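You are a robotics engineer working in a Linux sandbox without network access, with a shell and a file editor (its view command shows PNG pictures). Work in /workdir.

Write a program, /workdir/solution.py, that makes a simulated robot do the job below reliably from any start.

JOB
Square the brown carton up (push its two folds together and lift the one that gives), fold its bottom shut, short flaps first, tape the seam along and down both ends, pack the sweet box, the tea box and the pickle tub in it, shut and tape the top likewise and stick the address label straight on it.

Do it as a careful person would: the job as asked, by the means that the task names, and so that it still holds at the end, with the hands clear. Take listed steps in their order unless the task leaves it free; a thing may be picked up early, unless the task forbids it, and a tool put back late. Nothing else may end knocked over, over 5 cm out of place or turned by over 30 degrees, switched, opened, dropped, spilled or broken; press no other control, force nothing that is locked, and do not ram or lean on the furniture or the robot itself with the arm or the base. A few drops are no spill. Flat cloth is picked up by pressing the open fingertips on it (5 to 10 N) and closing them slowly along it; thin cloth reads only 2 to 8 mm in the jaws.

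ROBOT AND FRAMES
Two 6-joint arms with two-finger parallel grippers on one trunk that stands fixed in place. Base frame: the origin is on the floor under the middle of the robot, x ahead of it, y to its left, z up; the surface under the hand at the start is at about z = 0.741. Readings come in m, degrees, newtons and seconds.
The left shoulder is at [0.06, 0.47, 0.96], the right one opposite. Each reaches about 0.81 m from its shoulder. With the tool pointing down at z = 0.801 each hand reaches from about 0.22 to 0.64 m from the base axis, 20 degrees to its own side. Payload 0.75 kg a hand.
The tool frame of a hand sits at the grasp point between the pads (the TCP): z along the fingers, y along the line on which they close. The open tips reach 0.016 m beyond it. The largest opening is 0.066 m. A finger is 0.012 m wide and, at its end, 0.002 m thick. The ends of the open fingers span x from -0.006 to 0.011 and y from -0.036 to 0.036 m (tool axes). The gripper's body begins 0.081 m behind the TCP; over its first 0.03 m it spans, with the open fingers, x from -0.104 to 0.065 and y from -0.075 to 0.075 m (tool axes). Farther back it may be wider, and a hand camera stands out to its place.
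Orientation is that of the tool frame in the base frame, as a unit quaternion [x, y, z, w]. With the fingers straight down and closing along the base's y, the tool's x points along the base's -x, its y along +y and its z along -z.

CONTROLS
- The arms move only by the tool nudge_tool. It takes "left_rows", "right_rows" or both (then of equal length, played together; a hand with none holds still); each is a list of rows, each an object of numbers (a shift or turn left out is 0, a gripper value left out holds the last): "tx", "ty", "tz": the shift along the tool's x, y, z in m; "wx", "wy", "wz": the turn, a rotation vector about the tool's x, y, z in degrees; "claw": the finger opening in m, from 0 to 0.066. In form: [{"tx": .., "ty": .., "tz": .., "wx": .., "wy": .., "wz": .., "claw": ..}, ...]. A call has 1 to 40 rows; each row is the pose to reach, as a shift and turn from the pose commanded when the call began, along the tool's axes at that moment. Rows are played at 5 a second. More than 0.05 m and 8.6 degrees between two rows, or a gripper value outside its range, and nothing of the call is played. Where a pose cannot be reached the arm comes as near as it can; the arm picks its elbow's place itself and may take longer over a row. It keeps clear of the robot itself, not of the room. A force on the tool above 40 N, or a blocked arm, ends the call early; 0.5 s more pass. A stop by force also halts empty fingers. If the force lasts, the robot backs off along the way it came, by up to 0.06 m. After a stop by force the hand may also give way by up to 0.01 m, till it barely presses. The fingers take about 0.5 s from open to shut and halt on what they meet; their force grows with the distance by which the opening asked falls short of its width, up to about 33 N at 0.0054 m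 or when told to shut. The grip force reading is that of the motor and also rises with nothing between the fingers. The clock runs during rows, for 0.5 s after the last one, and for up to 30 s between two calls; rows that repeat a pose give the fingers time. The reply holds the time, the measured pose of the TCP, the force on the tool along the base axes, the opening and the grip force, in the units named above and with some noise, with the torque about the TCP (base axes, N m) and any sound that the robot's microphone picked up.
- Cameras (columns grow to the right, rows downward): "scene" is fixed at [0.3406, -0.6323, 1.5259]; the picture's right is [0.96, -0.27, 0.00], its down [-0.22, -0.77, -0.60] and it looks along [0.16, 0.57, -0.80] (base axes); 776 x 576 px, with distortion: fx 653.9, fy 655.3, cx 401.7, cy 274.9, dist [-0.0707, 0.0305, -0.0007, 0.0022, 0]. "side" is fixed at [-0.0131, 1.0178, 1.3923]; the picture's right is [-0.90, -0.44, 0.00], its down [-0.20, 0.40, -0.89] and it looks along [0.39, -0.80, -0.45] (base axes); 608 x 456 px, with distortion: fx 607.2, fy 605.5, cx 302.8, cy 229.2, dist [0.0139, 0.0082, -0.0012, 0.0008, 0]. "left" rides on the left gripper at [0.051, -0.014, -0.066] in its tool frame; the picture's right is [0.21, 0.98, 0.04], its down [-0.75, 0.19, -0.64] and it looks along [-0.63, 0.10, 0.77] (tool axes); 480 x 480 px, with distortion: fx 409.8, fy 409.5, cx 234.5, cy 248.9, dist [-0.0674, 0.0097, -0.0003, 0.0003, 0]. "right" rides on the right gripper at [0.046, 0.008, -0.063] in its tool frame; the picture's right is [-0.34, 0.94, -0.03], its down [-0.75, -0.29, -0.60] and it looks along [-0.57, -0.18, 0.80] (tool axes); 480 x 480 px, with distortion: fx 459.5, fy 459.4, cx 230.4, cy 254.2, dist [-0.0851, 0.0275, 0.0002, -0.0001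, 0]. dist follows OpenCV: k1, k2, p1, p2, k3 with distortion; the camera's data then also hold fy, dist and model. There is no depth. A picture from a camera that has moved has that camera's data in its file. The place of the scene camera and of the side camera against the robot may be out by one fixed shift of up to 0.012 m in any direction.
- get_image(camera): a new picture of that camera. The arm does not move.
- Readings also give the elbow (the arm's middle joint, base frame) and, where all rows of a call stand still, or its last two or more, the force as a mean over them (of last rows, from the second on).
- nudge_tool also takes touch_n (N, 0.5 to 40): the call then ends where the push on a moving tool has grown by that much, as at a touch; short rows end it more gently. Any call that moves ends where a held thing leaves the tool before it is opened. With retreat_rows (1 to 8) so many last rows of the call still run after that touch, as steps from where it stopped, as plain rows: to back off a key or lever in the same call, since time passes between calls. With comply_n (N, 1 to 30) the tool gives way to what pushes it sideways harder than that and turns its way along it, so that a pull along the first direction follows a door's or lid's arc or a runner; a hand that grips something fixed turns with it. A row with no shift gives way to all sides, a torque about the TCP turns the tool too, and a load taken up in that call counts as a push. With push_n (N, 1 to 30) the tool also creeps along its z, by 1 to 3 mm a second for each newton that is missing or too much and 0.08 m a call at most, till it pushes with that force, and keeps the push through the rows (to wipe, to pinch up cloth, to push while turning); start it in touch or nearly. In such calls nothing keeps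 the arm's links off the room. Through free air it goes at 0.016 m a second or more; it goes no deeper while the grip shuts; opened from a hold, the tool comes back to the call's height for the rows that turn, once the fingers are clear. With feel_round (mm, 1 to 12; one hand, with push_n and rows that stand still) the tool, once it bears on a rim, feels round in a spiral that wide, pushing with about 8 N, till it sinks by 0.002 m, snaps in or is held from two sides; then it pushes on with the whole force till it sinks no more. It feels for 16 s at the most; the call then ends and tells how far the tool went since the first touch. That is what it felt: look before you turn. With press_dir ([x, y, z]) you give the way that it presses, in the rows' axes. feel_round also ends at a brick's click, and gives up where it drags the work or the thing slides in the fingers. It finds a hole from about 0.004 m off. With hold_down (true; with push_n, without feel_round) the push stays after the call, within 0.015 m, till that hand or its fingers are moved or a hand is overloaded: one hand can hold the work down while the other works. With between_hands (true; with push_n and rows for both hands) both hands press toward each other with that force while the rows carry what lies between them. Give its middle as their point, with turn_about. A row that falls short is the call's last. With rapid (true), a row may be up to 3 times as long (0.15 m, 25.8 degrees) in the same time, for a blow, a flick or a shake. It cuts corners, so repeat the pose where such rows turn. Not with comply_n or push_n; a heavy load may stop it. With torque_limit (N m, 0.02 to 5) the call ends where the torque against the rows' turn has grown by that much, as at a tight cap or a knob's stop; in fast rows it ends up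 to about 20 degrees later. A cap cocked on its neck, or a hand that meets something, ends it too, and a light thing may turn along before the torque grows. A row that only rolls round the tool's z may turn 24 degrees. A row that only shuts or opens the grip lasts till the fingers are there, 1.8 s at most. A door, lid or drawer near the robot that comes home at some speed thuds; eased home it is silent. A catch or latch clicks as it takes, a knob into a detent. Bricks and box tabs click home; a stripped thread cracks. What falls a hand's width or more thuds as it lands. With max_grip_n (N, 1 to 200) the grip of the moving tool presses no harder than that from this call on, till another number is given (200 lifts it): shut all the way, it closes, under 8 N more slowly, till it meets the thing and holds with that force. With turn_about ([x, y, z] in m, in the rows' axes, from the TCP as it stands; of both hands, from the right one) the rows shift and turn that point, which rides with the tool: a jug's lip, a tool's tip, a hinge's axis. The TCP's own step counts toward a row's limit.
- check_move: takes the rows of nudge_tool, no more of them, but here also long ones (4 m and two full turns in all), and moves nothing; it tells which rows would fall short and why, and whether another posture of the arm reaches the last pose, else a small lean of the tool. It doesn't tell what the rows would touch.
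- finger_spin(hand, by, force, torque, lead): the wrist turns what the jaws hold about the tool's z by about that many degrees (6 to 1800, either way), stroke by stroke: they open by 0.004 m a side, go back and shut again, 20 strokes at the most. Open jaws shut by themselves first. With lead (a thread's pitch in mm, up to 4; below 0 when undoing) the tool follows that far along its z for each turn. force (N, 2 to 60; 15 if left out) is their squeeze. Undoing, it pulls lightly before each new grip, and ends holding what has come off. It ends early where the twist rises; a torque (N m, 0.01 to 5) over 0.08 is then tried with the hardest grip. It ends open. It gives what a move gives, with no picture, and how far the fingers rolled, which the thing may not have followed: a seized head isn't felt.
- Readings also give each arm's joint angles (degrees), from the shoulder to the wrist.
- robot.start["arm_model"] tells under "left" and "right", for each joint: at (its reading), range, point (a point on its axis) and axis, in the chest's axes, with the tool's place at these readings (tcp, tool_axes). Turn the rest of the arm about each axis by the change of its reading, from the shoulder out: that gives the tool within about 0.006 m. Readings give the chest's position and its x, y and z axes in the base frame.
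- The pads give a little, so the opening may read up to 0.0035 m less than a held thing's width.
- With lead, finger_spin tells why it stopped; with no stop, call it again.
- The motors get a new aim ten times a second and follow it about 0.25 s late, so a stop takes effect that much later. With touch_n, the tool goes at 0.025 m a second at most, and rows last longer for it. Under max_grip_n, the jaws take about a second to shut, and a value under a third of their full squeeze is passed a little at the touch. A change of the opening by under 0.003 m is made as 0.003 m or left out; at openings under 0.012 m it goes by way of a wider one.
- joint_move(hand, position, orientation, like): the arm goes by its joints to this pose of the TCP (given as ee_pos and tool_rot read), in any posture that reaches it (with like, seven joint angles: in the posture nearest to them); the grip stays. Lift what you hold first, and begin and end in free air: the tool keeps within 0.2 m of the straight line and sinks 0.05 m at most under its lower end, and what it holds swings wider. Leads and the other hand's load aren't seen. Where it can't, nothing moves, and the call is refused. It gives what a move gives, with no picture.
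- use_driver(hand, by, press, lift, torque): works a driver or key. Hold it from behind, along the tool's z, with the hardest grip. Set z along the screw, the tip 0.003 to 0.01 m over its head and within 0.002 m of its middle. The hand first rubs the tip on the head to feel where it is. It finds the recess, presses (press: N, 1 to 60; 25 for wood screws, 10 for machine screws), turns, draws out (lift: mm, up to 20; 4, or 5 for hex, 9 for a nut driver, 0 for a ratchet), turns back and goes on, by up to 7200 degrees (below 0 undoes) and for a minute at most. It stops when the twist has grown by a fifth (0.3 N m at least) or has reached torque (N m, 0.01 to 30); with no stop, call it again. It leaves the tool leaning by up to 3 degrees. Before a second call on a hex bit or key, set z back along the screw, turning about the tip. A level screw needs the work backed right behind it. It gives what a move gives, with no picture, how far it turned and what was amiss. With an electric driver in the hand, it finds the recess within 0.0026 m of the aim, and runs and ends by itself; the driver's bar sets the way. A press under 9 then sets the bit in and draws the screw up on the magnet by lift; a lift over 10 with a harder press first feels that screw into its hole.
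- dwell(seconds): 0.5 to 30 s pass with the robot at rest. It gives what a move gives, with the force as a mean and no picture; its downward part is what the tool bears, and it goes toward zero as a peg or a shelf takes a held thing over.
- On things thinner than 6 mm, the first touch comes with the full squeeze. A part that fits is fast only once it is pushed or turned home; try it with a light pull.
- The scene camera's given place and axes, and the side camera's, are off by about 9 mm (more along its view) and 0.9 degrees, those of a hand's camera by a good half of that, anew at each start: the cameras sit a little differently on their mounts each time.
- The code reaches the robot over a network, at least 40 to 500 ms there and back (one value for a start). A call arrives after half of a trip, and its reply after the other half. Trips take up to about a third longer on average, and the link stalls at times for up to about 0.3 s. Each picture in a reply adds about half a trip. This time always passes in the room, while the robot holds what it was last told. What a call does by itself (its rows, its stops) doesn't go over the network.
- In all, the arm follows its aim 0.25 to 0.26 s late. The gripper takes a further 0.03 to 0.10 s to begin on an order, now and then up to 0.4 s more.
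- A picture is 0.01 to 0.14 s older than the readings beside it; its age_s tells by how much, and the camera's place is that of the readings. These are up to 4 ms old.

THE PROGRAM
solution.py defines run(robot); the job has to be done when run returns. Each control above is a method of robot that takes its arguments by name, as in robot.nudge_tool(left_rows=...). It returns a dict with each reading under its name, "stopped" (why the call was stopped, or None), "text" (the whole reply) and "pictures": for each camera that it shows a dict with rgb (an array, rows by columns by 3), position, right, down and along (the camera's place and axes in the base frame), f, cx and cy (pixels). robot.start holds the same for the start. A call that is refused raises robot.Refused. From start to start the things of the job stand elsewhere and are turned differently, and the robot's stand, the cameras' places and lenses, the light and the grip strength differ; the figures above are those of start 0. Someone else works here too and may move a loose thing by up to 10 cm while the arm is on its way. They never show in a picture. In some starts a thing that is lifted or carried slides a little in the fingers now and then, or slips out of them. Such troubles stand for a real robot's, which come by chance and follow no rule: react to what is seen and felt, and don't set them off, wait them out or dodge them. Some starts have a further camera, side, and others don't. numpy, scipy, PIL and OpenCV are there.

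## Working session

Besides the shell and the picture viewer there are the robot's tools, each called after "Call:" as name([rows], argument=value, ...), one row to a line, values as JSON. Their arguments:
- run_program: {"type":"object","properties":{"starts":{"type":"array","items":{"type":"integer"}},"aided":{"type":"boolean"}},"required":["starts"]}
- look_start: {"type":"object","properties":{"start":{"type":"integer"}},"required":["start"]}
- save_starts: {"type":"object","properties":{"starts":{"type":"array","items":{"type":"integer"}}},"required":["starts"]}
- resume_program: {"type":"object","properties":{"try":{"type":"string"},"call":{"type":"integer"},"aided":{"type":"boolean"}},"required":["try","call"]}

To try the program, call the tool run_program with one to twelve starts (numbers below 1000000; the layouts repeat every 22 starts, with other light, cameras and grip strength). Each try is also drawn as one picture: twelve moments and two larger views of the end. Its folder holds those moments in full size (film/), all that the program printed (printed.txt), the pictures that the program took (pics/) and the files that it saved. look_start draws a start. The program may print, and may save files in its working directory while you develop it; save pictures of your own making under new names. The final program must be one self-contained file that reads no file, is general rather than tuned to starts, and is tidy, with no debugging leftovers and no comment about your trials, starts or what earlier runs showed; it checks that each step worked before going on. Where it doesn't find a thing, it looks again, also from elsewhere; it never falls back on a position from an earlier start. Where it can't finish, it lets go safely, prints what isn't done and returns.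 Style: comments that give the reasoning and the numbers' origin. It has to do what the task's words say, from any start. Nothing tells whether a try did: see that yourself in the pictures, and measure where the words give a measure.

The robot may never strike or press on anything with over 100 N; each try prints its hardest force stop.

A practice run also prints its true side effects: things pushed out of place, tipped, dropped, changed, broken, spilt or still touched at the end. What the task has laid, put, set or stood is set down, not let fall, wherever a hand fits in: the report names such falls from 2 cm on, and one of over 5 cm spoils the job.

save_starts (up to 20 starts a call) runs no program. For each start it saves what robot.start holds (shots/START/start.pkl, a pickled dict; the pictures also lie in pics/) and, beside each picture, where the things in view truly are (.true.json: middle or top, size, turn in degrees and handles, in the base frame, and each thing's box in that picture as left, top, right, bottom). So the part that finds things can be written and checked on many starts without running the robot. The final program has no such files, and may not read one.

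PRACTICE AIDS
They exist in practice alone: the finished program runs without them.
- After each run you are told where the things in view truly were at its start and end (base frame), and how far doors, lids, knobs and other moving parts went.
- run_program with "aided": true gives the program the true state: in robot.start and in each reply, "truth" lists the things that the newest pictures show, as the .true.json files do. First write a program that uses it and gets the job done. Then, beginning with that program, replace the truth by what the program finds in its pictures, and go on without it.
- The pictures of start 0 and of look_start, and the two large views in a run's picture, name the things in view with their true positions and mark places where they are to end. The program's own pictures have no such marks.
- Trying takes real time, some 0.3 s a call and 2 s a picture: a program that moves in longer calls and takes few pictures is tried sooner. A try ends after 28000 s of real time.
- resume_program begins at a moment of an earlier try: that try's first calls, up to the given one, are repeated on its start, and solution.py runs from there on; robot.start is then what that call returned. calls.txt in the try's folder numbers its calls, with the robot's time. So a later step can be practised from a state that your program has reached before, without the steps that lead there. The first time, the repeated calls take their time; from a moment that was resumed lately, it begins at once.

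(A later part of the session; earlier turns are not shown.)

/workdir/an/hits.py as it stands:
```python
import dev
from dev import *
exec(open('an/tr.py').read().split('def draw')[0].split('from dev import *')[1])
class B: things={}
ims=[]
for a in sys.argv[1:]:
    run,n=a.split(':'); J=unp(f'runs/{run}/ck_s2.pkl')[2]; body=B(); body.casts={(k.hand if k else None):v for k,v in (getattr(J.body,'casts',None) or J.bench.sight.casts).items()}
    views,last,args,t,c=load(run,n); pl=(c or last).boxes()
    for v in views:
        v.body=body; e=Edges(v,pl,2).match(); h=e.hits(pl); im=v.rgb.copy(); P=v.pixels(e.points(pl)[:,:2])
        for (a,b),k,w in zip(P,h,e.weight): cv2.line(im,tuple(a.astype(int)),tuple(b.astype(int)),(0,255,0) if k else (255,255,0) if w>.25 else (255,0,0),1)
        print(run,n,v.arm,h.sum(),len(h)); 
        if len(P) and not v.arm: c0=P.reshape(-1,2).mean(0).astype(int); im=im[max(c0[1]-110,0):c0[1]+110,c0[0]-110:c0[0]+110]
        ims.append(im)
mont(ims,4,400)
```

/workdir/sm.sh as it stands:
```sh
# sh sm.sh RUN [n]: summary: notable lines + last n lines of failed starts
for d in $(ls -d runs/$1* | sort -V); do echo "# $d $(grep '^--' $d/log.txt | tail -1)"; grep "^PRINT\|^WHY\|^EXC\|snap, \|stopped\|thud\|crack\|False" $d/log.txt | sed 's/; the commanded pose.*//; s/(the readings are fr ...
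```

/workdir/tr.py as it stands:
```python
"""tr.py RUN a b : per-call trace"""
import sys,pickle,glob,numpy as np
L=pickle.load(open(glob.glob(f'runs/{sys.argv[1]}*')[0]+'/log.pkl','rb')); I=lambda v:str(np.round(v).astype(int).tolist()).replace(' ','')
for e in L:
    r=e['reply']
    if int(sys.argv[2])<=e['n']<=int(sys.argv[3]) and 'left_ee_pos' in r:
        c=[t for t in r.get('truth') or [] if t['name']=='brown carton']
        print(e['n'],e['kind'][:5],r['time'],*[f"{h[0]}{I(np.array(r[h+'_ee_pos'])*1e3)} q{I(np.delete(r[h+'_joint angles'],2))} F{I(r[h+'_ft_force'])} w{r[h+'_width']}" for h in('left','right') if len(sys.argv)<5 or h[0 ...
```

Call:
run_program(starts=[204,191,189,188,185,159,153,121,134,151], aided=true)

```text
start 204: the program ran to its end; ended at 2558 s after 1535 calls; force stops 0; side effects: none; picture: runs/091_start204/film.png
truly, at the start (base frame, m): brown carton middle [0.528, -0.147, 0.746], turned -73.0 degrees; sweet box middle [0.396, 0.002, 0.763], turned 3.0 degrees; brown carton inside top [0.485, -0.16, 0.823], turned -73.0 degrees; tea box middle [0.412, 0.262, 0.765], turned -173.0 degrees; pickle tub middle [0.303, 0.136, 0.767], turned -161.0 degrees; address label middle [0.582, 0.144, 0.82], turned -110.0 degrees; brown carton left bottom flap middle [0.438, -0.143, 0.753], turned to 0.0 degrees (shut 90.0, open 0.0); brown carton front bottom flap middle [0.443, -0.173, 0.746], turned to 0.0 degrees (shut 90.0, open 0.0); brown carton left wall middle [0.519, -0.118, 0.753], turned to 2.0 degrees (shut 90.0, open 0.0); brown carton back bottom flap middle [0.486, -0.316, 0.755], turned to 0.0 degrees (shut 90.0, open 0.0); brown carton right bottom flap middle [0.499, -0.344, 0.749], turned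 to -0.0 degrees (shut 90.0, open 0.0); brown carton left top flap middle [0.6, -0.093, 0.753], turned to 0.0 degrees (shut 90.0, open 0.0); brown carton back wall middle [0.571, -0.29, 0.755], turned to 178.0 degrees (shut 90.0, open 0.0); brown carton front top flap middle [0.613, -0.121, 0.746], turned to 0.0 degrees (shut 90.0, open 0.0); brown carton right wall middle [0.58, -0.319, 0.749], turned to 2.0 degrees (shut 90.0, open 0.0); brown carton back top flap middle [0.656, -0.264, 0.755], turned to 0.0 degrees (shut 90.0, open 0.0)
truly, at the end (base frame, m): brown carton middle [0.347, -0.08, 0.797], turned 148.0 degrees; sweet box middle [0.443, -0.058, 0.77], turned -117.0 degrees; brown carton inside top [0.388, -0.015, 0.752], turned 148.0 degrees; tea box middle [0.31, -0.002, 0.772], turned 63.0 degrees; pickle tub middle [0.37, -0.048, 0.77], turned -143.0 degrees; address label middle [0.582, 0.144, 0.82], turned -110.0 degrees; roti cloth middle [0.409, 0.44, 0.763], its own corners [[0.406, 0.484, 0.745], [0.443, 0.425, 0.745], [0.359, 0.362, 0.747], [0.361, 0.479, 0.775]], 17% lying open
truly, parts that move: brown carton left bottom flap turns from 90 (shut) to 0 (open) degrees: 0 at the start, -1.1 to 116.7 on the way, 89.7 at the end; brown carton front bottom flap turns from 90 (shut) to 0 (open) degrees: 0 at the start, -0.9 to 90.3 on the way, 90 at the end; brown carton left wall turns from 90 (shut) to 0 (open) degrees: 2 at the start, 2 to 135 on the way, 88.2 at the end; brown carton back bottom flap turns from 90 (shut) to 0 (open) degrees: 0 at the start, -18.7 to 90.7 on the way, 90 at the end; brown carton right bottom flap turns from 90 (shut) to 0 (open) degrees: -0 at the start, -0 to 103.4 on the way, 89.7 at the end; brown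 carton left top flap turns from 90 (shut) to 0 (open) degrees: 0 at the start, -1.4 to 103.8 on the way, 85.6 at the end; brown carton back wall turns from 90 (shut) to 0 (open) degrees: 178 at the start, 45 to 178 on the way, 91.8 at the end; brown carton front top flap turns from 90 (shut) to 0 (open) degrees: 0 at the start, -87.6 to 2.4 on the way, -44.1 at the end

start 191: the program ran to its end; ended at 1200 s after 681 calls; force stops 0; side effects: none; picture: runs/091_start191/film.png
truly, at the start (base frame, m): brown carton middle [0.351, -0.146, 0.735], turned -84.0 degrees; sweet box middle [0.375, 0.042, 0.752], turned -143.0 degrees; brown carton inside top [0.307, -0.15, 0.811], turned -84.0 degrees; tea box middle [0.327, 0.159, 0.754], turned -35.0 degrees; pickle tub middle [0.533, 0.236, 0.754], turned 150.0 degrees; address label middle [0.486, 0.125, 0.808], turned -105.0 degrees; brown carton left wall middle [0.348, -0.116, 0.741], turned to 2.0 degrees (shut 90.0, open 0.0); brown carton left bottom flap middle [0.264, -0.124, 0.741], turned to 0.0 degrees (shut 90.0, open 0.0); brown carton front bottom flap middle [0.263, -0.155, 0.735], turned to 0.0 degrees (shut 90.0, open 0.0); brown carton left top flap middle [0.433, -0.107, 0.741], turned to 0.0 degrees (shut 90.0, open 0.0); brown carton front top flap middle [0.44, -0.136, 0.735], turned to 0.0 degrees (shut 90.0, open 0.0); brown carton back wall middle [0.367, -0.295, 0.744], turned to 178.0 degrees (shut 90.0, open 0.0); brown carton back bottom flap middle [0.278, -0.304, 0.744], turned to 0.0 degrees (shut 90.0, open 0.0); brown carton back top flap middle [0.455, -0.286, 0.744], turned to 0.0 degrees (shut 90.0, open 0.0); roti cloth middle [0.501, 0.49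, 0.751], its own corners [[0.508, 0.533, 0.733], [0.531, 0.467, 0.733], [0.435, 0.425, 0.735], [0.463, 0.538, 0.764]], 17% lying open; label feeder middle [0.511, 0.119, 0.77], turned -105.0 degrees
truly, at the end (base frame, m): sweet box middle [0.453, -0.087, 0.759], turned 64.0 degrees; tea box middle [0.328, -0.024, 0.761], turned 64.0 degrees; pickle tub middle [0.384, -0.073, 0.757], turned 121.0 degrees; address label middle [0.417, -0.016, 0.838], turned -116.0 degrees; red tape gun middle [0.447, -0.489, 0.762], turned 19.0 degrees
truly, parts that move: brown carton left wall turns from 90 (shut) to 0 (open) degrees: 2 at the start, 2 to 135 on the way, 88.3 at the end; brown carton left bottom flap turns from 90 (shut) to 0 (open) degrees: 0 at the start, -1.4 to 116.2 on the way, 89.7 at the end; brown carton front bottom flap turns from 90 (shut) to 0 (open) degrees: 0 at the start, -1.5 to 90.4 on the way, 90 at the end; brown carton left top flap turns from 90 (shut) to 0 (open) degrees: 0 at the start, -1.4 to 104.7 on the way, 90 at the end; brown carton front top flap turns from 90 (shut) to 0 (open) degrees: 0 at the start, -86.8 to 90.4 on the way, 90.2 at the end; brown carton back wall turns from 90 (shut) to 0 (open) degrees: 178 at the start, 45 to 178 on the way, 91.7 at the end; brown carton back bottom flap turns from 90 (shut) to 0 (open) degrees: 0 at the start, -23 to 90.9 on the way, 90 at the end; brown carton back top flap turns from 90 (shut) to 0 (open) degrees: 0 at the start, -88.5 to 90.7 on the way, 90.3 at the end

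start 189: the program ran to its end; ended at 1052 s after 640 calls; force stops 0; side effects: none; picture: runs/091_start189/film.png
truly, at the start (base frame, m): brown carton middle [0.505, -0.108, 0.742], turned -94.0 degrees; sweet box middle [0.43, 0.238, 0.759], turned 173.0 degrees; brown carton inside top [0.461, -0.105, 0.819], turned -94.0 degrees; tea box middle [0.557, 0.237, 0.761], turned 132.0 degrees; pickle tub middle [0.412, 0.088, 0.762], turned -8.0 degrees; address label middle [0.638, 0.138, 0.816], turned -94.0 degrees; brown carton front bottom flap middle [0.416, -0.102, 0.742], turned to 0.0 degrees (shut 90.0, open 0.0); brown carton left bottom flap middle [0.423, -0.072, 0.749], turned to 0.0 degrees (shut 90.0, open 0.0); brown carton back bottom flap middle [0.406, -0.251, 0.751], turned to 0.0 degrees (shut 90.0, open 0.0); brown carton right bottom flap middle [0.407, -0.282, 0.745], turned to -0.0 degrees (shut 90.0, open 0.0); brown carton left wall middle [0.507, -0.078, 0.749], turned to 2.0 degrees (shut 90.0, open 0.0); brown carton back wall middle [0.494, -0.258, 0.751], turned to 178.0 degrees (shut 90.0, open 0.0); roti cloth middle [0.587, 0.497, 0.759], its own corners [[0.596, 0.54, 0.741], [0.617, 0.474, 0.741], [0.52, 0.433, 0.743], [0.551, 0.546, 0.771]], 17% lying open
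truly, at the end (base frame, m): brown carton middle [0.408, -0.112, 0.793], turned 154.0 degrees; sweet box middle [0.497, -0.088, 0.766], turned -114.0 degrees; brown carton inside top [0.443, -0.043, 0.748], turned 154.0 degrees; tea box middle [0.366, -0.034, 0.768], turned 64.0 degrees; pickle tub middle [0.427, -0.077, 0.765], turned -35.0 degrees; address label middle [0.458, -0.012, 0.845], turned -117.0 degrees
truly, parts that move: brown carton front bottom flap turns from 90 (shut) to 0 (open) degrees: 0 at the start, -1.3 to 90.4 on the way, 90 at the end; brown carton left bottom flap turns from 90 (shut) to 0 (open) degrees: 0 at the start, 0 to 116.9 on the way, 89.7 at the end; brown carton back bottom flap turns from 90 (shut) to 0 (open) degrees: 0 at the start, -24.5 to 90.8 on the way, 90 at the end; brown carton right bottom flap turns from 90 (shut) to 0 (open) degrees: -0 at the start, -0 to 104.4 on the way, 89.7 at the end; brown carton left wall turns from 90 (shut) to 0 (open) degrees: 2 at the start, 2 to 135 on the way, 87.6 at the end; brown carton back wall turns from 90 (shut) to 0 (open) degrees: 178 at the start, 45 to 178 on the way, 92.4 at the end; brown carton right wall turns from 90 (shut) to 0 (open) degrees: 2 at the start, 2 to 91.1 on the way, 87.6 at the end; brown carton right top flap turns from 90 (shut) to 0 (open) degrees: -0 at the start, -0 to 115.7 on the way, 90 at the end

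start 188: the program ran to its end; ended at 1060 s after 610 calls; force stops 0; side effects: none; picture: runs/091_start188/film.png
truly, at the start (base frame, m): brown carton middle [0.521, -0.136, 0.739], turned -100.0 degrees; sweet box middle [0.503, 0.224, 0.755], turned 170.0 degrees; brown carton inside top [0.477, -0.128, 0.816], turned -100.0 degrees; tea box middle [0.677, 0.255, 0.757], turned -166.0 degrees; pickle tub middle [0.443, 0.086, 0.758], turned -101.0 degrees; address label middle [0.617, 0.14, 0.813], turned -81.0 degrees; brown carton front bottom flap middle [0.434, -0.121, 0.739], turned to 0.0 degrees (shut 90.0, open 0.0); brown carton left bottom flap middle [0.443, -0.092, 0.746], turned to 0.0 degrees (shut 90.0, open 0.0); brown carton back bottom flap middle [0.409, -0.269, 0.748], turned to 0.0 degrees (shut 90.0, open 0.0); brown carton right bottom flap middle [0.407, -0.299, 0.742], turned to -0.0 degrees (shut 90.0, open 0.0); brown carton left wall middle [0.526, -0.106, 0.746], turned to 2.0 degrees (shut 90.0, open 0.0); brown carton back wall middle [0.496, -0.284, 0.748], turned to 178.0 degrees (shut 90.0, open 0.0); brown carton right wall middle [0.491, -0.314, 0.742], turned to 2.0 degrees (shut 90.0, open 0.0); brown carton left top flap middle [0.61, -0.121, 0.746], turned to 0.0 degrees (shut 90.0, open 0.0); brown carton front top flap middle [0.609, -0.151, 0.739], turned to 0.0 degrees (shut 90.0, open 0.0); brown carton back top flap middle [0.584, -0.299, 0.748], turned to 0.0 degrees (shut 90.0, open 0.0)
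truly, at the end (base frame, m): brown carton middle [0.42, -0.103, 0.79], turned 147.0 degrees; sweet box middle [0.508, -0.087, 0.762], turned 58.0 degrees; brown carton inside top [0.462, -0.039, 0.745], turned 147.0 degrees; tea box middle [0.39, -0.025, 0.764], turned -123.0 degrees; pickle tub middle [0.441, -0.07, 0.761], turned 15.0 degrees; address label middle [0.481, -0.012, 0.842], turned -121.0 degrees
truly, parts that move: brown carton front bottom flap turns from 90 (shut) to 0 (open) degrees: 0 at the start, -0.9 to 90.4 on the way, 90 at the end; brown carton left bottom flap turns from 90 (shut) to 0 (open) degrees: 0 at the start, 0 to 116.4 on the way, 89.7 at the end; brown carton back bottom flap turns from 90 (shut) to 0 (open) degrees: 0 at the start, -23.8 to 90.9 on the way, 90 at the end; brown carton right bottom flap turns from 90 (shut) to 0 (open) degrees: -0 at the start, -0 to 103.8 on the way, 89.7 at the end; brown carton left wall turns from 90 (shut) to 0 (open) degrees: 2 at the start, 2 to 135 on the way, 87.7 at the end; brown carton back wall turns from 90 (shut) to 0 (open) degrees: 178 at the start, 45 to 178 on the way, 92.3 at the end; brown carton right wall turns from 90 (shut) to 0 (open) degrees: 2 at the start, 2 to 135 on the way, 87.7 at the end; brown carton left top flap turns from 90 (shut) to 0 (open) degrees: 0 at the start, -1.5 to 100.3 on the way, 90 at the end

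start 185: the program ran to its end; ended at 1264 s after 670 calls; force stops 0; side effects: none; picture: runs/091_start185/film.png
truly, at the start (base frame, m): brown carton middle [0.508, -0.109, 0.735], turned -87.0 degrees; sweet box middle [0.395, 0.14, 0.751], turned 94.0 degrees; brown carton inside top [0.464, -0.112, 0.811], turned -87.0 degrees; tea box middle [0.48, 0.126, 0.753], turned 64.0 degrees; pickle tub middle [0.46, 0.28, 0.755], turned -17.0 degrees; address label middle [0.644, 0.198, 0.808], turned -82.0 degrees; brown carton left bottom flap middle [0.422, -0.084, 0.741], turned to 0.0 degrees (shut 90.0, open 0.0); brown carton front bottom flap middle [0.42, -0.114, 0.735], turned to 0.0 degrees (shut 90.0, open 0.0); brown carton left wall middle [0.507, -0.079, 0.741], turned to 2.0 degrees (shut 90.0, open 0.0); brown carton back bottom flap middle [0.428, -0.264, 0.744], turned to 0.0 degrees (shut 90.0, open 0.0); brown carton right bottom flap middle [0.433, -0.293, 0.737], turned to -0.0 degrees (shut 90.0, open 0.0); label feeder middle [0.669, 0.202, 0.77], turned -82.0 degrees; brown carton left top flap middle [0.592, -0.074, 0.741], turned to 0.0 degrees (shut 90.0, open 0.0); brown carton back wall middle [0.517, -0.259, 0.744], turned to 178.0 degrees (shut 90.0, open 0.0)
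truly, at the end (base frame, m): brown carton middle [0.408, -0.112, 0.785], turned 143.0 degrees; sweet box middle [0.495, -0.1, 0.758], turned 57.0 degrees; brown carton inside top [0.454, -0.051, 0.741], turned 143.0 degrees; tea box middle [0.377, -0.027, 0.76], turned 55.0 degrees; pickle tub middle [0.429, -0.076, 0.758], turned 52.0 degrees; address label middle [0.472, -0.028, 0.838], turned -126.0 degrees
truly, parts that move: brown carton left bottom flap turns from 90 (shut) to 0 (open) degrees: 0 at the start, -0.6 to 117.7 on the way, 89.7 at the end; brown carton front bottom flap turns from 90 (shut) to 0 (open) degrees: 0 at the start, -1.9 to 90.4 on the way, 90 at the end; brown carton left wall turns from 90 (shut) to 0 (open) degrees: 2 at the start, 2 to 135 on the way, 87.6 at the end; brown carton back bottom flap turns from 90 (shut) to 0 (open) degrees: 0 at the start, -24.1 to 90.3 on the way, 90 at the end; brown carton right bottom flap turns from 90 (shut) to 0 (open) degrees: -0 at the start, -0 to 110.4 on the way, 89.7 at the end; brown carton left top flap turns from 90 (shut) to 0 (open) degrees: 0 at the start, -1.5 to 106.2 on the way, 90 at the end; brown carton back wall turns from 90 (shut) to 0 (open) degrees: 178 at the start, 45 to 178 on the way, 92.4 at the end; brown carton right wall turns from 90 (shut) to 0 (open) degrees: 2 at the start, 2 to 135 on the way, 87.6 at the end

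start 159: the program ran to its end; ended at 1113 s after 596 calls; force stops 0; side effects: none; picture: runs/091_start159/film.png
truly, at the start (base frame, m): brown carton middle [0.46, -0.073, 0.741], turned -63.0 degrees; sweet box middle [0.355, 0.15, 0.758], turned 68.0 degrees; brown carton inside top [0.42, -0.093, 0.818], turned -63.0 degrees; tea box middle [0.459, 0.303, 0.76], turned 101.0 degrees; pickle tub middle [0.37, 0.286, 0.76], turned 48.0 degrees; address label middle [0.635, 0.13, 0.815], turned -61.0 degrees; brown carton left bottom flap middle [0.371, -0.085, 0.748], turned to 0.0 degrees (shut 90.0, open 0.0); brown carton front bottom flap middle [0.381, -0.113, 0.741], turned to 0.0 degrees (shut 90.0, open 0.0); brown carton left wall middle [0.446, -0.046, 0.748], turned to 2.0 degrees (shut 90.0, open 0.0); brown carton back bottom flap middle [0.449, -0.247, 0.75], turned to 0.0 degrees (shut 90.0, open 0.0); brown carton left top flap middle [0.522, -0.007, 0.748], turned to 0.0 degrees (shut 90.0, open 0.0); brown carton front top flap middle [0.539, -0.032, 0.741], turned to 0.0 degrees (shut 90.0, open 0.0); brown carton back wall middle [0.528, -0.206, 0.75], turned to 178.0 degrees (shut 90.0, open 0.0); brown carton right bottom flap middle [0.467, -0.272, 0.744], turned to -0.0 degrees (shut 90.0, open 0.0); brown carton back top flap middle [0.607, -0.166, 0.75], turned to 0.0 degrees (shut 90.0, open 0.0); brown carton right top flap middle [0.618, -0.194, 0.744], turned to -0.0 degrees (shut 90.0, open 0.0)
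truly, at the end (base frame, m): brown carton middle [0.386, -0.119, 0.792], turned 154.0 degrees; sweet box middle [0.481, -0.097, 0.767], turned 65.0 degrees; brown carton inside top [0.42, -0.05, 0.749], turned 154.0 degrees; tea box middle [0.34, -0.039, 0.769], turned -109.0 degrees; pickle tub middle [0.411, -0.071, 0.763], turned -149.0 degrees; address label middle [0.438, -0.021, 0.848], turned -115.0 degrees
truly, parts that move: brown carton left bottom flap turns from 90 (shut) to 0 (open) degrees: 0 at the start, 0 to 116.2 on the way, 89.6 at the end; brown carton front bottom flap turns from 90 (shut) to 0 (open) degrees: 0 at the start, -1.3 to 90.4 on the way, 88.6 at the end; brown carton left wall turns from 90 (shut) to 0 (open) degrees: 2 at the start, 2 to 135 on the way, 88.3 at the end; brown carton back bottom flap turns from 90 (shut) to 0 (open) degrees: 0 at the start, -21.6 to 90.8 on the way, 88.6 at the end; brown carton left top flap turns from 90 (shut) to 0 (open) degrees: 0 at the start, -1.4 to 107.1 on the way, 90 at the end; brown carton front top flap turns from 90 (shut) to 0 (open) degrees: 0 at the start, -100.6 to 90.3 on the way, 90.2 at the end; brown carton back wall turns from 90 (shut) to 0 (open) degrees: 178 at the start, 45 to 178 on the way, 91.7 at the end; brown carton right bottom flap turns from 90 (shut) to 0 (open) degrees: -0 at the start, -0 to 103.5 on the way, 89.6 at the end

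start 153: the program ran to its end; ended at 1114 s after 705 calls; force stops 0; side effects: none; picture: runs/091_start153/film.png
truly, at the start (base frame, m): brown carton middle [0.412, -0.101, 0.74], turned -104.0 degrees; sweet box middle [0.361, 0.136, 0.755], turned 71.0 degrees; brown carton inside top [0.368, -0.089, 0.817], turned -104.0 degrees; tea box middle [0.436, 0.068, 0.757], turned -66.0 degrees; pickle tub middle [0.507, 0.195, 0.759], turned 113.0 degrees; address label middle [0.586, 0.118, 0.813], turned -104.0 degrees; brown carton back wall middle [0.374, -0.246, 0.749], turned to 178.0 degrees (shut 90.0, open 0.0); brown carton back bottom flap middle [0.288, -0.224, 0.749], turned to 0.0 degrees (shut 90.0, open 0.0); brown carton left wall middle [0.419, -0.071, 0.747], turned to 2.0 degrees (shut 90.0, open 0.0); brown carton back top flap middle [0.46, -0.268, 0.749], turned to 0.0 degrees (shut 90.0, open 0.0); brown carton front bottom flap middle [0.326, -0.078, 0.74], turned to 0.0 degrees (shut 90.0, open 0.0); brown carton left bottom flap middle [0.337, -0.05, 0.747], turned to 0.0 degrees (shut 90.0, open 0.0); brown carton right bottom flap middle [0.285, -0.254, 0.743], turned to -0.0 degrees (shut 90.0, open 0.0); brown carton front top flap middle [0.498, -0.123, 0.74], turned to 0.0 degrees (shut 90.0, open 0.0); brown carton left top flap middle [0.501, -0.093, 0.747], turned to 0.0 degrees (shut 90.0, open 0.0); label feeder middle [0.612, 0.111, 0.776], turned -104.0 degrees
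truly, at the end (base frame, m): brown carton middle [0.372, -0.11, 0.791], turned 154.0 degrees; sweet box middle [0.46, -0.084, 0.762], turned 67.0 degrees; brown carton inside top [0.405, -0.041, 0.746], turned 154.0 degrees; tea box middle [0.327, -0.042, 0.764], turned -112.0 degrees; pickle tub middle [0.39, -0.078, 0.762], turned 63.0 degrees; address label middle [0.421, -0.011, 0.844], turned -114.0 degrees; red tape gun middle [0.355, -0.48, 0.767], turned 16.0 degrees
truly, parts that move: brown carton back wall turns from 90 (shut) to 0 (open) degrees: 178 at the start, 45 to 178 on the way, 91.8 at the end; brown carton back bottom flap turns from 90 (shut) to 0 (open) degrees: 0 at the start, -23.3 to 90.9 on the way, 90 at the end; brown carton left wall turns from 90 (shut) to 0 (open) degrees: 2 at the start, 2 to 135 on the way, 88.2 at the end; brown carton back top flap turns from 90 (shut) to 0 (open) degrees: 0 at the start, -85.8 to 90.5 on the way, 90.3 at the end; brown carton front bottom flap turns from 90 (shut) to 0 (open) degrees: 0 at the start, -1.6 to 90.4 on the way, 90 at the end; brown carton left bottom flap turns from 90 (shut) to 0 (open) degrees: 0 at the start, 0 to 116.5 on the way, 89.7 at the end; brown carton right bottom flap turns from 90 (shut) to 0 (open) degrees: -0 at the start, -0 to 107.2 on the way, 89.7 at the end; brown carton front top flap turns from 90 (shut) to 0 (open) degrees: 0 at the start, -87.9 to 90.4 on the way, 90.2 at the end

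start 121: the program ran to its end; ended at 1117 s after 650 calls; force stops 0; side effects: none; picture: runs/091_start121/film.png
truly, at the start (base frame, m): brown carton middle [0.301, -0.249, 0.745], turned -80.0 degrees; sweet box middle [0.328, 0.031, 0.76], turned -95.0 degrees; brown carton inside top [0.258, -0.256, 0.821], turned -80.0 degrees; tea box middle [0.39, -0.083, 0.762], turned -127.0 degrees; pickle tub middle [0.402, 0.139, 0.764], turned 158.0 degrees; address label middle [0.588, -0.056, 0.818], turned -94.0 degrees; leaflet middle [0.679, -0.404, 0.876], turned -109.0 degrees; brown carton back top flap middle [0.414, -0.381, 0.754], turned to 0.0 degrees (shut 90.0, open 0.0); brown carton back wall middle [0.327, -0.396, 0.754], turned to 178.0 degrees (shut 90.0, open 0.0); red tape gun middle [0.311, -0.605, 0.772], turned -43.0 degrees; brown carton left top flap middle [0.38, -0.205, 0.751], turned to 0.0 degrees (shut 90.0, open 0.0); brown carton left wall middle [0.296, -0.219, 0.751], turned to 2.0 degrees (shut 90.0, open 0.0); brown carton front top flap middle [0.389, -0.234, 0.745], turned to 0.0 degrees (shut 90.0, open 0.0); label feeder middle [0.614, -0.058, 0.78], turned -94.0 degrees; brown carton back bottom flap middle [0.239, -0.411, 0.754], turned to 0.0 degrees (shut 90.0, open 0.0); brown carton left bottom flap middle [0.213, -0.233, 0.751], turned to 0.0 degrees (shut 90.0, open 0.0)
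truly, at the end (base frame, m): brown carton middle [0.351, -0.229, 0.795], turned 155.0 degrees; sweet box middle [0.437, -0.197, 0.767], turned -110.0 degrees; tea box middle [0.307, -0.156, 0.769], turned -113.0 degrees; pickle tub middle [0.369, -0.186, 0.768], turned -160.0 degrees; address label middle [0.405, -0.127, 0.848], turned -113.0 degrees; brown carton front top flap middle [0.367, -0.194, 0.846], turned to 90.2 degrees (shut 90.0, open 0.0); red tape gun middle [0.32, -0.607, 0.772], turned -45.0 degrees; brown carton left top flap middle [0.442, -0.188, 0.842], turned to 90.0 degrees (shut 90.0, open 0.0)
truly, parts that move: brown carton back top flap turns from 90 (shut) to 0 (open) degrees: 0 at the start, -89.8 to 90.8 on the way, 90.3 at the end; brown carton back wall turns from 90 (shut) to 0 (open) degrees: 178 at the start, 45 to 178 on the way, 92.4 at the end; brown carton left top flap turns from 90 (shut) to 0 (open) degrees: 0 at the start, -1.4 to 102.4 on the way, 90 at the end; brown carton left wall turns from 90 (shut) to 0 (open) degrees: 2 at the start, 2 to 135 on the way, 87.6 at the end; brown carton front top flap turns from 90 (shut) to 0 (open) degrees: 0 at the start, -88.4 to 90.4 on the way, 90.2 at the end; brown carton back bottom flap turns from 90 (shut) to 0 (open) degrees: 0 at the start, -21.3 to 90.8 on the way, 90 at the end; brown carton left bottom flap turns from 90 (shut) to 0 (open) degrees: 0 at the start, -0.7 to 115.9 on the way, 89.7 at the end; brown carton front bottom flap turns from 90 (shut) to 0 (open) degrees: 0 at the start, -1.4 to 90.4 on the way, 90 at the end

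start 134: the program ran to its end; ended at 1171 s after 606 calls; force stops 0; side effects: none; picture: runs/091_start134/film.png
truly, at the start (base frame, m): brown carton middle [0.401, -0.193, 0.748], turned -75.0 degrees; sweet box middle [0.331, -0.009, 0.765], turned 146.0 degrees; brown carton inside top [0.358, -0.204, 0.824], turned -75.0 degrees; tea box middle [0.418, 0.049, 0.767], turned -93.0 degrees; pickle tub middle [0.377, 0.201, 0.766], turned 176.0 degrees; address label middle [0.532, 0.028, 0.821], turned -98.0 degrees; brown carton left bottom flap middle [0.311, -0.185, 0.754], turned to 0.0 degrees (shut 90.0, open 0.0); brown carton front bottom flap middle [0.315, -0.215, 0.748], turned to 0.0 degrees (shut 90.0, open 0.0); brown carton back bottom flap middle [0.353, -0.36, 0.757], turned to 0.0 degrees (shut 90.0, open 0.0); brown carton left wall middle [0.394, -0.163, 0.754], turned to 2.0 degrees (shut 90.0, open 0.0); brown carton back wall middle [0.439, -0.338, 0.757], turned to 178.0 degrees (shut 90.0, open 0.0); brown carton right bottom flap middle [0.365, -0.388, 0.75], turned to -0.0 degrees (shut 90.0, open 0.0); brown carton right wall middle [0.447, -0.367, 0.75], turned to 2.0 degrees (shut 90.0, open 0.0); brown carton left top flap middle [0.476, -0.142, 0.754], turned to 0.0 degrees (shut 90.0, open 0.0); brown carton front top flap middle [0.487, -0.17, 0.748], turned to 0.0 degrees (shut 90.0, open 0.0); brown carton back top flap middle [0.525, -0.315, 0.757], turned to 0.0 degrees (shut 90.0, open 0.0)
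truly, at the end (base frame, m): brown carton middle [0.35, -0.167, 0.798], turned 144.0 degrees; sweet box middle [0.442, -0.153, 0.772], turned 59.0 degrees; brown carton inside top [0.395, -0.105, 0.754], turned 144.0 degrees; tea box middle [0.316, -0.082, 0.774], turned -124.0 degrees; pickle tub middle [0.37, -0.136, 0.77], turned -95.0 degrees; address label middle [0.42, -0.075, 0.851], turned -122.0 degrees; roti cloth middle [0.431, 0.422, 0.765], its own corners [[0.431, 0.465, 0.747], [0.464, 0.404, 0.747], [0.376, 0.346, 0.749], [0.386, 0.463, 0.777]], 17% lying open; brown carton front top flap middle [0.373, -0.136, 0.849], turned to 90.2 degrees (shut 90.0, open 0.0)
truly, parts that move: brown carton left bottom flap turns from 90 (shut) to 0 (open) degrees: 0 at the start, 0 to 116.2 on the way, 89.7 at the end; brown carton front bottom flap turns from 90 (shut) to 0 (open) degrees: 0 at the start, -1.1 to 90.4 on the way, 90 at the end; brown carton back bottom flap turns from 90 (shut) to 0 (open) degrees: 0 at the start, -21.3 to 90.5 on the way, 90 at the end; brown carton left wall turns from 90 (shut) to 0 (open) degrees: 2 at the start, 2 to 135 on the way, 87.5 at the end; brown carton back wall turns from 90 (shut) to 0 (open) degrees: 178 at the start, 45 to 178 on the way, 92.5 at the end; brown carton right bottom flap turns from 90 (shut) to 0 (open) degrees: -0 at the start, -0 to 101.9 on the way, 89.7 at the end; brown carton right wall turns from 90 (shut) to 0 (open) degrees: 2 at the start, 2 to 135 on the way, 87.5 at the end; brown carton left top flap turns from 90 (shut) to 0 (open) degrees: 0 at the start, -1.5 to 103.5 on the way, 90 at the end

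start 151: the program ran to its end; ended at 1054 s after 583 calls; force stops 0; side effects: none; picture: runs/091_start151/film.png
truly, at the start (base frame, m): brown carton middle [0.456, -0.063, 0.734], turned -60.0 degrees; sweet box middle [0.429, 0.203, 0.752], turned 83.0 degrees; brown carton inside top [0.417, -0.085, 0.811], turned -60.0 degrees; tea box middle [0.333, 0.299, 0.754], turned 93.0 degrees; pickle tub middle [0.31, 0.132, 0.755], turned -151.0 degrees; address label middle [0.572, 0.173, 0.808], turned -80.0 degrees; brown carton left bottom flap middle [0.367, -0.079, 0.741], turned to 0.0 degrees (shut 90.0, open 0.0); brown carton front bottom flap middle [0.379, -0.107, 0.734], turned to 0.0 degrees (shut 90.0, open 0.0); brown carton left wall middle [0.44, -0.037, 0.741], turned to 2.0 degrees (shut 90.0, open 0.0); label feeder middle [0.598, 0.177, 0.77], turned -80.0 degrees; brown carton back bottom flap middle [0.453, -0.237, 0.743], turned to 0.0 degrees (shut 90.0, open 0.0); brown carton right bottom flap middle [0.472, -0.261, 0.737], turned to -0.0 degrees (shut 90.0, open 0.0); brown carton back wall middle [0.53, -0.193, 0.743], turned to 178.0 degrees (shut 90.0, open 0.0); brown carton left top flap middle [0.514, 0.006, 0.741], turned to 0.0 degrees (shut 90.0, open 0.0); brown carton front top flap middle [0.532, -0.018, 0.734], turned to 0.0 degrees (shut 90.0, open 0.0); roti cloth middle [0.426, 0.519, 0.751], its own corners [[0.424, 0.563, 0.733], [0.46, 0.503, 0.733], [0.376, 0.441, 0.735], [0.379, 0.558, 0.763]], 17% lying open
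truly, at the end (base frame, m): brown carton middle [0.389, -0.112, 0.785], turned 154.0 degrees; sweet box middle [0.474, -0.088, 0.759], turned 66.0 degrees; brown carton inside top [0.423, -0.043, 0.74], turned 154.0 degrees; tea box middle [0.343, -0.032, 0.761], turned 63.0 degrees; pickle tub middle [0.402, -0.079, 0.758], turned -158.0 degrees; address label middle [0.437, -0.015, 0.837], turned -115.0 degrees; roti cloth middle [0.426, 0.519, 0.751], its own corners [[0.424, 0.563, 0.733], [0.46, 0.503, 0.733], [0.376, 0.441, 0.735], [0.379, 0.558, 0.763]], 17% lying open
truly, parts that move: brown carton left bottom flap turns from 90 (shut) to 0 (open) degrees: 0 at the start, 0 to 115.9 on the way, 89.7 at the end; brown carton front bottom flap turns from 90 (shut) to 0 (open) degrees: 0 at the start, -1.6 to 90.4 on the way, 90 at the end; brown carton left wall turns from 90 (shut) to 0 (open) degrees: 2 at the start, 2 to 135 on the way, 87.5 at the end; brown carton back bottom flap turns from 90 (shut) to 0 (open) degrees: 0 at the start, -21 to 90.7 on the way, 90 at the end; brown carton right bottom flap turns from 90 (shut) to 0 (open) degrees: -0 at the start, -0 to 101.5 on the way, 89.7 at the end; brown carton back wall turns from 90 (shut) to 0 (open) degrees: 178 at the start, 45 to 178 on the way, 92.5 at the end; brown carton left top flap turns from 90 (shut) to 0 (open) degrees: 0 at the start, -1.5 to 103.8 on the way, 90 at the end; brown carton front top flap turns from 90 (shut) to 0 (open) degrees: 0 at the start, -89.7 to 90.4 on the way, 90.2 at the end
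```

```bash
cd /workdir; sh sm.sh 091 170 | grep -v "snap, rip\|^share" | cut -c1-170 | uniq | head -70; grep "^--" runs/091_start204/log.txt | tr '\n' ' '
```

```text
# runs/091_start121 -- tidying up
# runs/091_start134 -- tidying up
PRINT 99 the fingers came down on the tea box; trying again | take>grasp ["raise Missed(f'the fingers came down on the {thing.name}')"]
# runs/091_start151 -- tidying up
# runs/091_start153 -- tidying up
PRINT 257 Trouble with shutting the bottom: the left hand does not hold the far long flap down | shut>shut_long ["raise Failed('the left hand does not hold the far long f
# runs/091_start159 -- tidying up
TEXT 240 ['stopped in row 6 (right hand): the held thing left the tool
PRINT 240 the tape gun slipped out of the hand; trying again | lay_strip>take_gun ['body.move(right, over, step=.015)']
# runs/091_start185 -- tidying up
TEXT 82 ['stopped in row 3 (left hand): the held thing left the tool
PRINT 82 the sweet box slipped out of the hand; trying again | set_down ['body.move(arm, lifted(low, .012), step=.014)']
bare 554 2 [0,0,1] False
bare 560 4 [0,0,1] False
# runs/091_start188 -- tidying up
# runs/091_start189 -- tidying up
TEXT 432 ['stopped in row 6 (left hand): the held thing left the tool
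PRINT 432 the pickle tub slipped out of the hand; trying again | put_in>take ['body.move(arm, [over, above])']
# runs/091_start191 -- tidying up
PRINT 461 Trouble with packing the pickle tub: the pickle tub has caught on something | pack>persist>put_in>set_down ["raise Failed(f'the {arm.holding.name} has caught on
# runs/091_start204 -- taping the top
PRINT 588 the tape does not run along the seam | begin_strip ["raise Failed('the tape does not run along the seam')"]
PRINT 645 the tape does not run along the seam | begin_strip ["raise Failed('the tape does not run along the seam')"]
PRINT 689 the tape does not run along the seam | begin_strip ["raise Failed('the tape does not run along the seam')"]
PRINT 740 the tape does not run along the seam | begin_strip ["raise Failed('the tape does not run along the seam')"]
PRINT 757 Trouble with taping the top: the tape does not cover the seam and both ends | tape ["raise Failed('the tape does not cover the seam and both ends')"]
PRINT 803 the tape does not run along the seam | begin_strip ["raise Failed('the tape does not run along the seam')"]
PRINT 849 the tape does not run along the seam | begin_strip ["raise Failed('the tape does not run along the seam')"]
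PRINT 892 the tape does not run along the seam | begin_strip ["raise Failed('the tape does not run along the seam')"]
PRINT 940 the tape does not run along the seam | begin_strip ["raise Failed('the tape does not run along the seam')"]
PRINT 956 Trouble with taping the top: the tape does not cover the seam and both ends | tape ["raise Failed('the tape does not cover the seam and both ends')"]
PRINT 1015 the tape does not run along the seam | begin_strip ["raise Failed('the tape does not run along the seam')"]
TEXT 1044 ['stopped in row 6 (right hand): the held thing left the tool
PRINT 1044 the tape gun slipped out of the hand; trying again | lay_strip>take_gun ['body.move(right, over, step=.015)']
PRINT 1094 the tape does not run along the seam | begin_strip ["raise Failed('the tape does not run along the seam')"]
PRINT 1149 the tape does not run along the seam | begin_strip ["raise Failed('the tape does not run along the seam')"]
PRINT 1201 the tape does not run along the seam | begin_strip ["raise Failed('the tape does not run along the seam')"]
PRINT 1217 Trouble with taping the top: the tape does not cover the seam and both ends | tape ["raise Failed('the tape does not cover the seam and both ends')"]
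PRINT 1284 the tape does not run along the seam | begin_strip ["raise Failed('the tape does not run along the seam')"]
PRINT 1334 the tape does not run along the seam | begin_strip ["raise Failed('the tape does not run along the seam')"]
PRINT 1378 the tape does not run along the seam | begin_strip ["raise Failed('the tape does not run along the seam')"]
PRINT 1433 the tape does not run along the seam | begin_strip ["raise Failed('the tape does not run along the seam')"]
PRINT 1450 Trouble with taping the top: the tape does not cover the seam and both ends | tape ["raise Failed('the tape does not cover the seam and both ends')"]
EXC gave up
-- finding the things -- planning where to work -- making room -- opening the carton -- squaring it up -- setting it in place -- shutting the bottom -- taping the bottom -- seeing that there is still room -- turning the carton over -- spreading its top flaps -- packing the sweet box -- packing the tea box -- packing the pickle tub -- setting it in place again -- shutting the top -- taping the top 
```

```bash
cd /workdir && sed -n '/^-- setting it in place again/,/PRINT 645/p' runs/091_start204/log.txt | grep -v "^share\|^CK" | cut -c1-190 | head -40; ls runs/091_start204/pics | grep png | awk -F_ '$1>500 && $1<575' | tr '\n' ' '; cat an/calls.py | head -30
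```

```text
-- setting it in place again
== CK s15 #493 t=867.7
-- shutting the top
track #501 v3 1s share 0.55 moved [-4,0,0] -1 corner 90 flaps [3,-4,-45,-34] | ERR [-2,2,0] 0.0 true corner 88 tilt 0 flaps [0,-1,-45,-44]
track #520 v2 0s share 0.40 moved [0,-2,-2] -0 corner 90 flaps [-46,-23] | ERR [-1,1,-2] 0.0 true corner 88 tilt 0 flaps [nan,-44]
track #542 v2 0s share 0.44 moved [1,-1,3] -0 corner 90 flaps [-24] | ERR [-2,0,0] 0.2 true corner 88 tilt 0 flaps [-44]
track #554 v2 0s share 0.42 moved [1,5,2] -1 corner 90 flaps [] | ERR [-2,3,3] 0.4 true corner 88 tilt 0 flaps []
== CK s16 #554 t=983.1
-- taping the top
confirm #558 tape gun False
spot #563 tape gun True
REFUSED joint_move it found no way there; nothing moved
REFUSED joint_move it found no way there; nothing moved
roller 580 [74,-1,34] [0,-2,3]
TEXT 584 ['heard: rip']
TEXT 587 ['heard: snap']
PRINT 588 the tape does not run along the seam | begin_strip ["raise Failed('the tape does not run along the seam')"]
REFUSED joint_move it found no way there; nothing moved
REFUSED joint_move it found no way there; nothing moved
REFUSED joint_move it found no way there; nothing moved
track #605 v2 0s share 0.45 moved [-3,2,3] -1 corner 90 flaps [] | ERR [-5,6,6] -0.3 true corner 88 tilt 0 flaps []
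confirm #609 tape gun True ERR [-4,14] 4
confirm #612 tape gun False
spot #617 tape gun True
REFUSED joint_move it found no way there; nothing moved
REFUSED joint_move it found no way there; nothing moved
REFUSED joint_move it found no way there; nothing moved
roller 637 [74,-2,32] [0,-6,4]
TEXT 641 ['heard: rip']
TEXT 644 ['heard: snap']
PRINT 645 the tape does not run along the seam | begin_strip ["raise Failed('the tape does not run along the seam')"]
505_left.png 508_left.png 512_left.png 528_left.png 541_left.png 544_right.png 545_scene.png 563_left.png 564_scene.png """./py an/calls.py RUN a b [top] : readings and truth of calls a..b"""
from dev import *
L=runlog(sys.argv[1]); a,b=map(int,sys.argv[2:4]); END_='top' if 'top' in sys.argv else 'bottom'; A={h:Arm(h) for h in SIDE}
for e in L:
    if a<=e['n']<=b and e['kind'] not in('start',):
        r=e['reply']; s=f"{e['n']} {e['kind'][:1]}"
        if e['kind']!='get_image':
            for j,h in enumerate(SIDE):
                if h+'_rows' in e['kw'] or e['kw'].get('hand')==h or 'both' in sys.argv:
                    A[h].errors=e['errors'][j]; A[h].read(r); s+=f" {h[0]}{len(e['kw'].get(h+'_rows',[]))} {I(A[h].pose@TIP*1e3)} F{I(A[h].force)} w{A[h].width*1e3:.0f}"
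        else: s+=' '+e['kw']['camera']
        T={t['name']:t for t in r.get('truth') or []}; c=T.get('brown carton'); g=lambda n:(lambda v:'?' if v is None else round(v))(T.get('brown carton '+n,{}).get('now'))
        if c: s+=f" C{I(np.array(c['centre'])*1e3)} y{c['yaw']:.0f} t{c['tilt']} w{g('left wall')} "+str([g(n+f' {END_} flap') for n in('left','right','front','back')]).replace("'","").replace(' ','')
        for n in sys.argv[4:]:
            for k,t in T.items():
                if n in k and 'carton' not in k: s+=f" {n}{I(np.array(t['centre'])*1e3)} y{t['yaw']:.0f} t{t['tilt']}"
        print(s,r.get('heard') or '',(r.get('stopped') or '')[:70])
```

```bash
cd /workdir && ./py an/hits.py 091_start204:501 091_start204:520 091_start204:542 091_start204:554 | tr '\n' ';'; ./py an/calls.py 091_start204/ 543 552 top; grep "^track" runs/091_start204/log.txt | sed -n 11,14p | cut -c1-170
```

```text
091_start204 501 left 49 88;091_start204 501 right 41 76;091_start204 501 None 61 101;091_start204 520 left 37 71;091_start204 520 None 0 12;091_start204 542 right 23 70;091_start204 542 None 52 83;091_start204 554 right 13 45;091_start204 554 None 43 80;543 n r4 [305,-167,1029] F[-2,-3,-1] w0 C[369,-103,797] y154 t90 w? [90,90,-44,90]  
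544 j r0 [383,-283,950] F[-1,1,1] w0 C[369,-103,797] y154 t90 w? [90,90,-44,90]  
545 j r0 [306,-146,910] F[1,2,1] w0 C[369,-103,797] y154 t90 w? [90,90,-44,90]  
546 n l26 [343,9,853] F[-4,4,22] w0 r26 [349,-54,836] F[-4,-4,2] w0 C[369,-103,797] y154 t90 w? [90,102,-44,90]  
547 n r2 [350,-54,837] F[-5,-4,2] w0 C[369,-103,797] y154 t90 w? [90,101,-44,90]  
548 n l12 [334,-10,852] F[-4,10,30] w48 C[368,-101,797] y154 t90 w? [92,100,-45,91]  
549 n r6 [352,-97,904] F[5,4,-2] w0 C[368,-101,797] y154 t90 w? [90,90,-44,90]  
550 n r4 [352,-98,904] F[5,4,-2] w66 C[368,-101,797] y154 t90 w? [90,90,-44,90]  
551 j r0 [308,-159,1038] F[4,3,1] w66 C[368,-101,797] y154 t90 w? [90,90,-44,90]  
552 d C[368,-101,797] y154 t90 w? [90,90,-44,90]  
track #400 v3 0s share 0.51 moved [-10,0,1] -0 corner 90 flaps [] | ERR [-4,1,1] -0.3 true corner 88 tilt 0 flaps []
track #417 v3 0s share 0.50 moved [1,0,-1] -0 corner 90 flaps [-46,-45] | ERR [0,1,-1] 0.1 true corner 88 tilt 0 flaps [-45,-45]
track #501 v3 1s share 0.55 moved [-4,0,0] -1 corner 90 flaps [3,-4,-45,-34] | ERR [-2,2,0] 0.0 true corner 88 tilt 0 flaps [0,-1,-45,-44]
track #520 v2 0s share 0.40 moved [0,-2,-2] -0 corner 90 flaps [-46,-23] | ERR [-1,1,-2] 0.0 true corner 88 tilt 0 flaps [nan,-44]
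```

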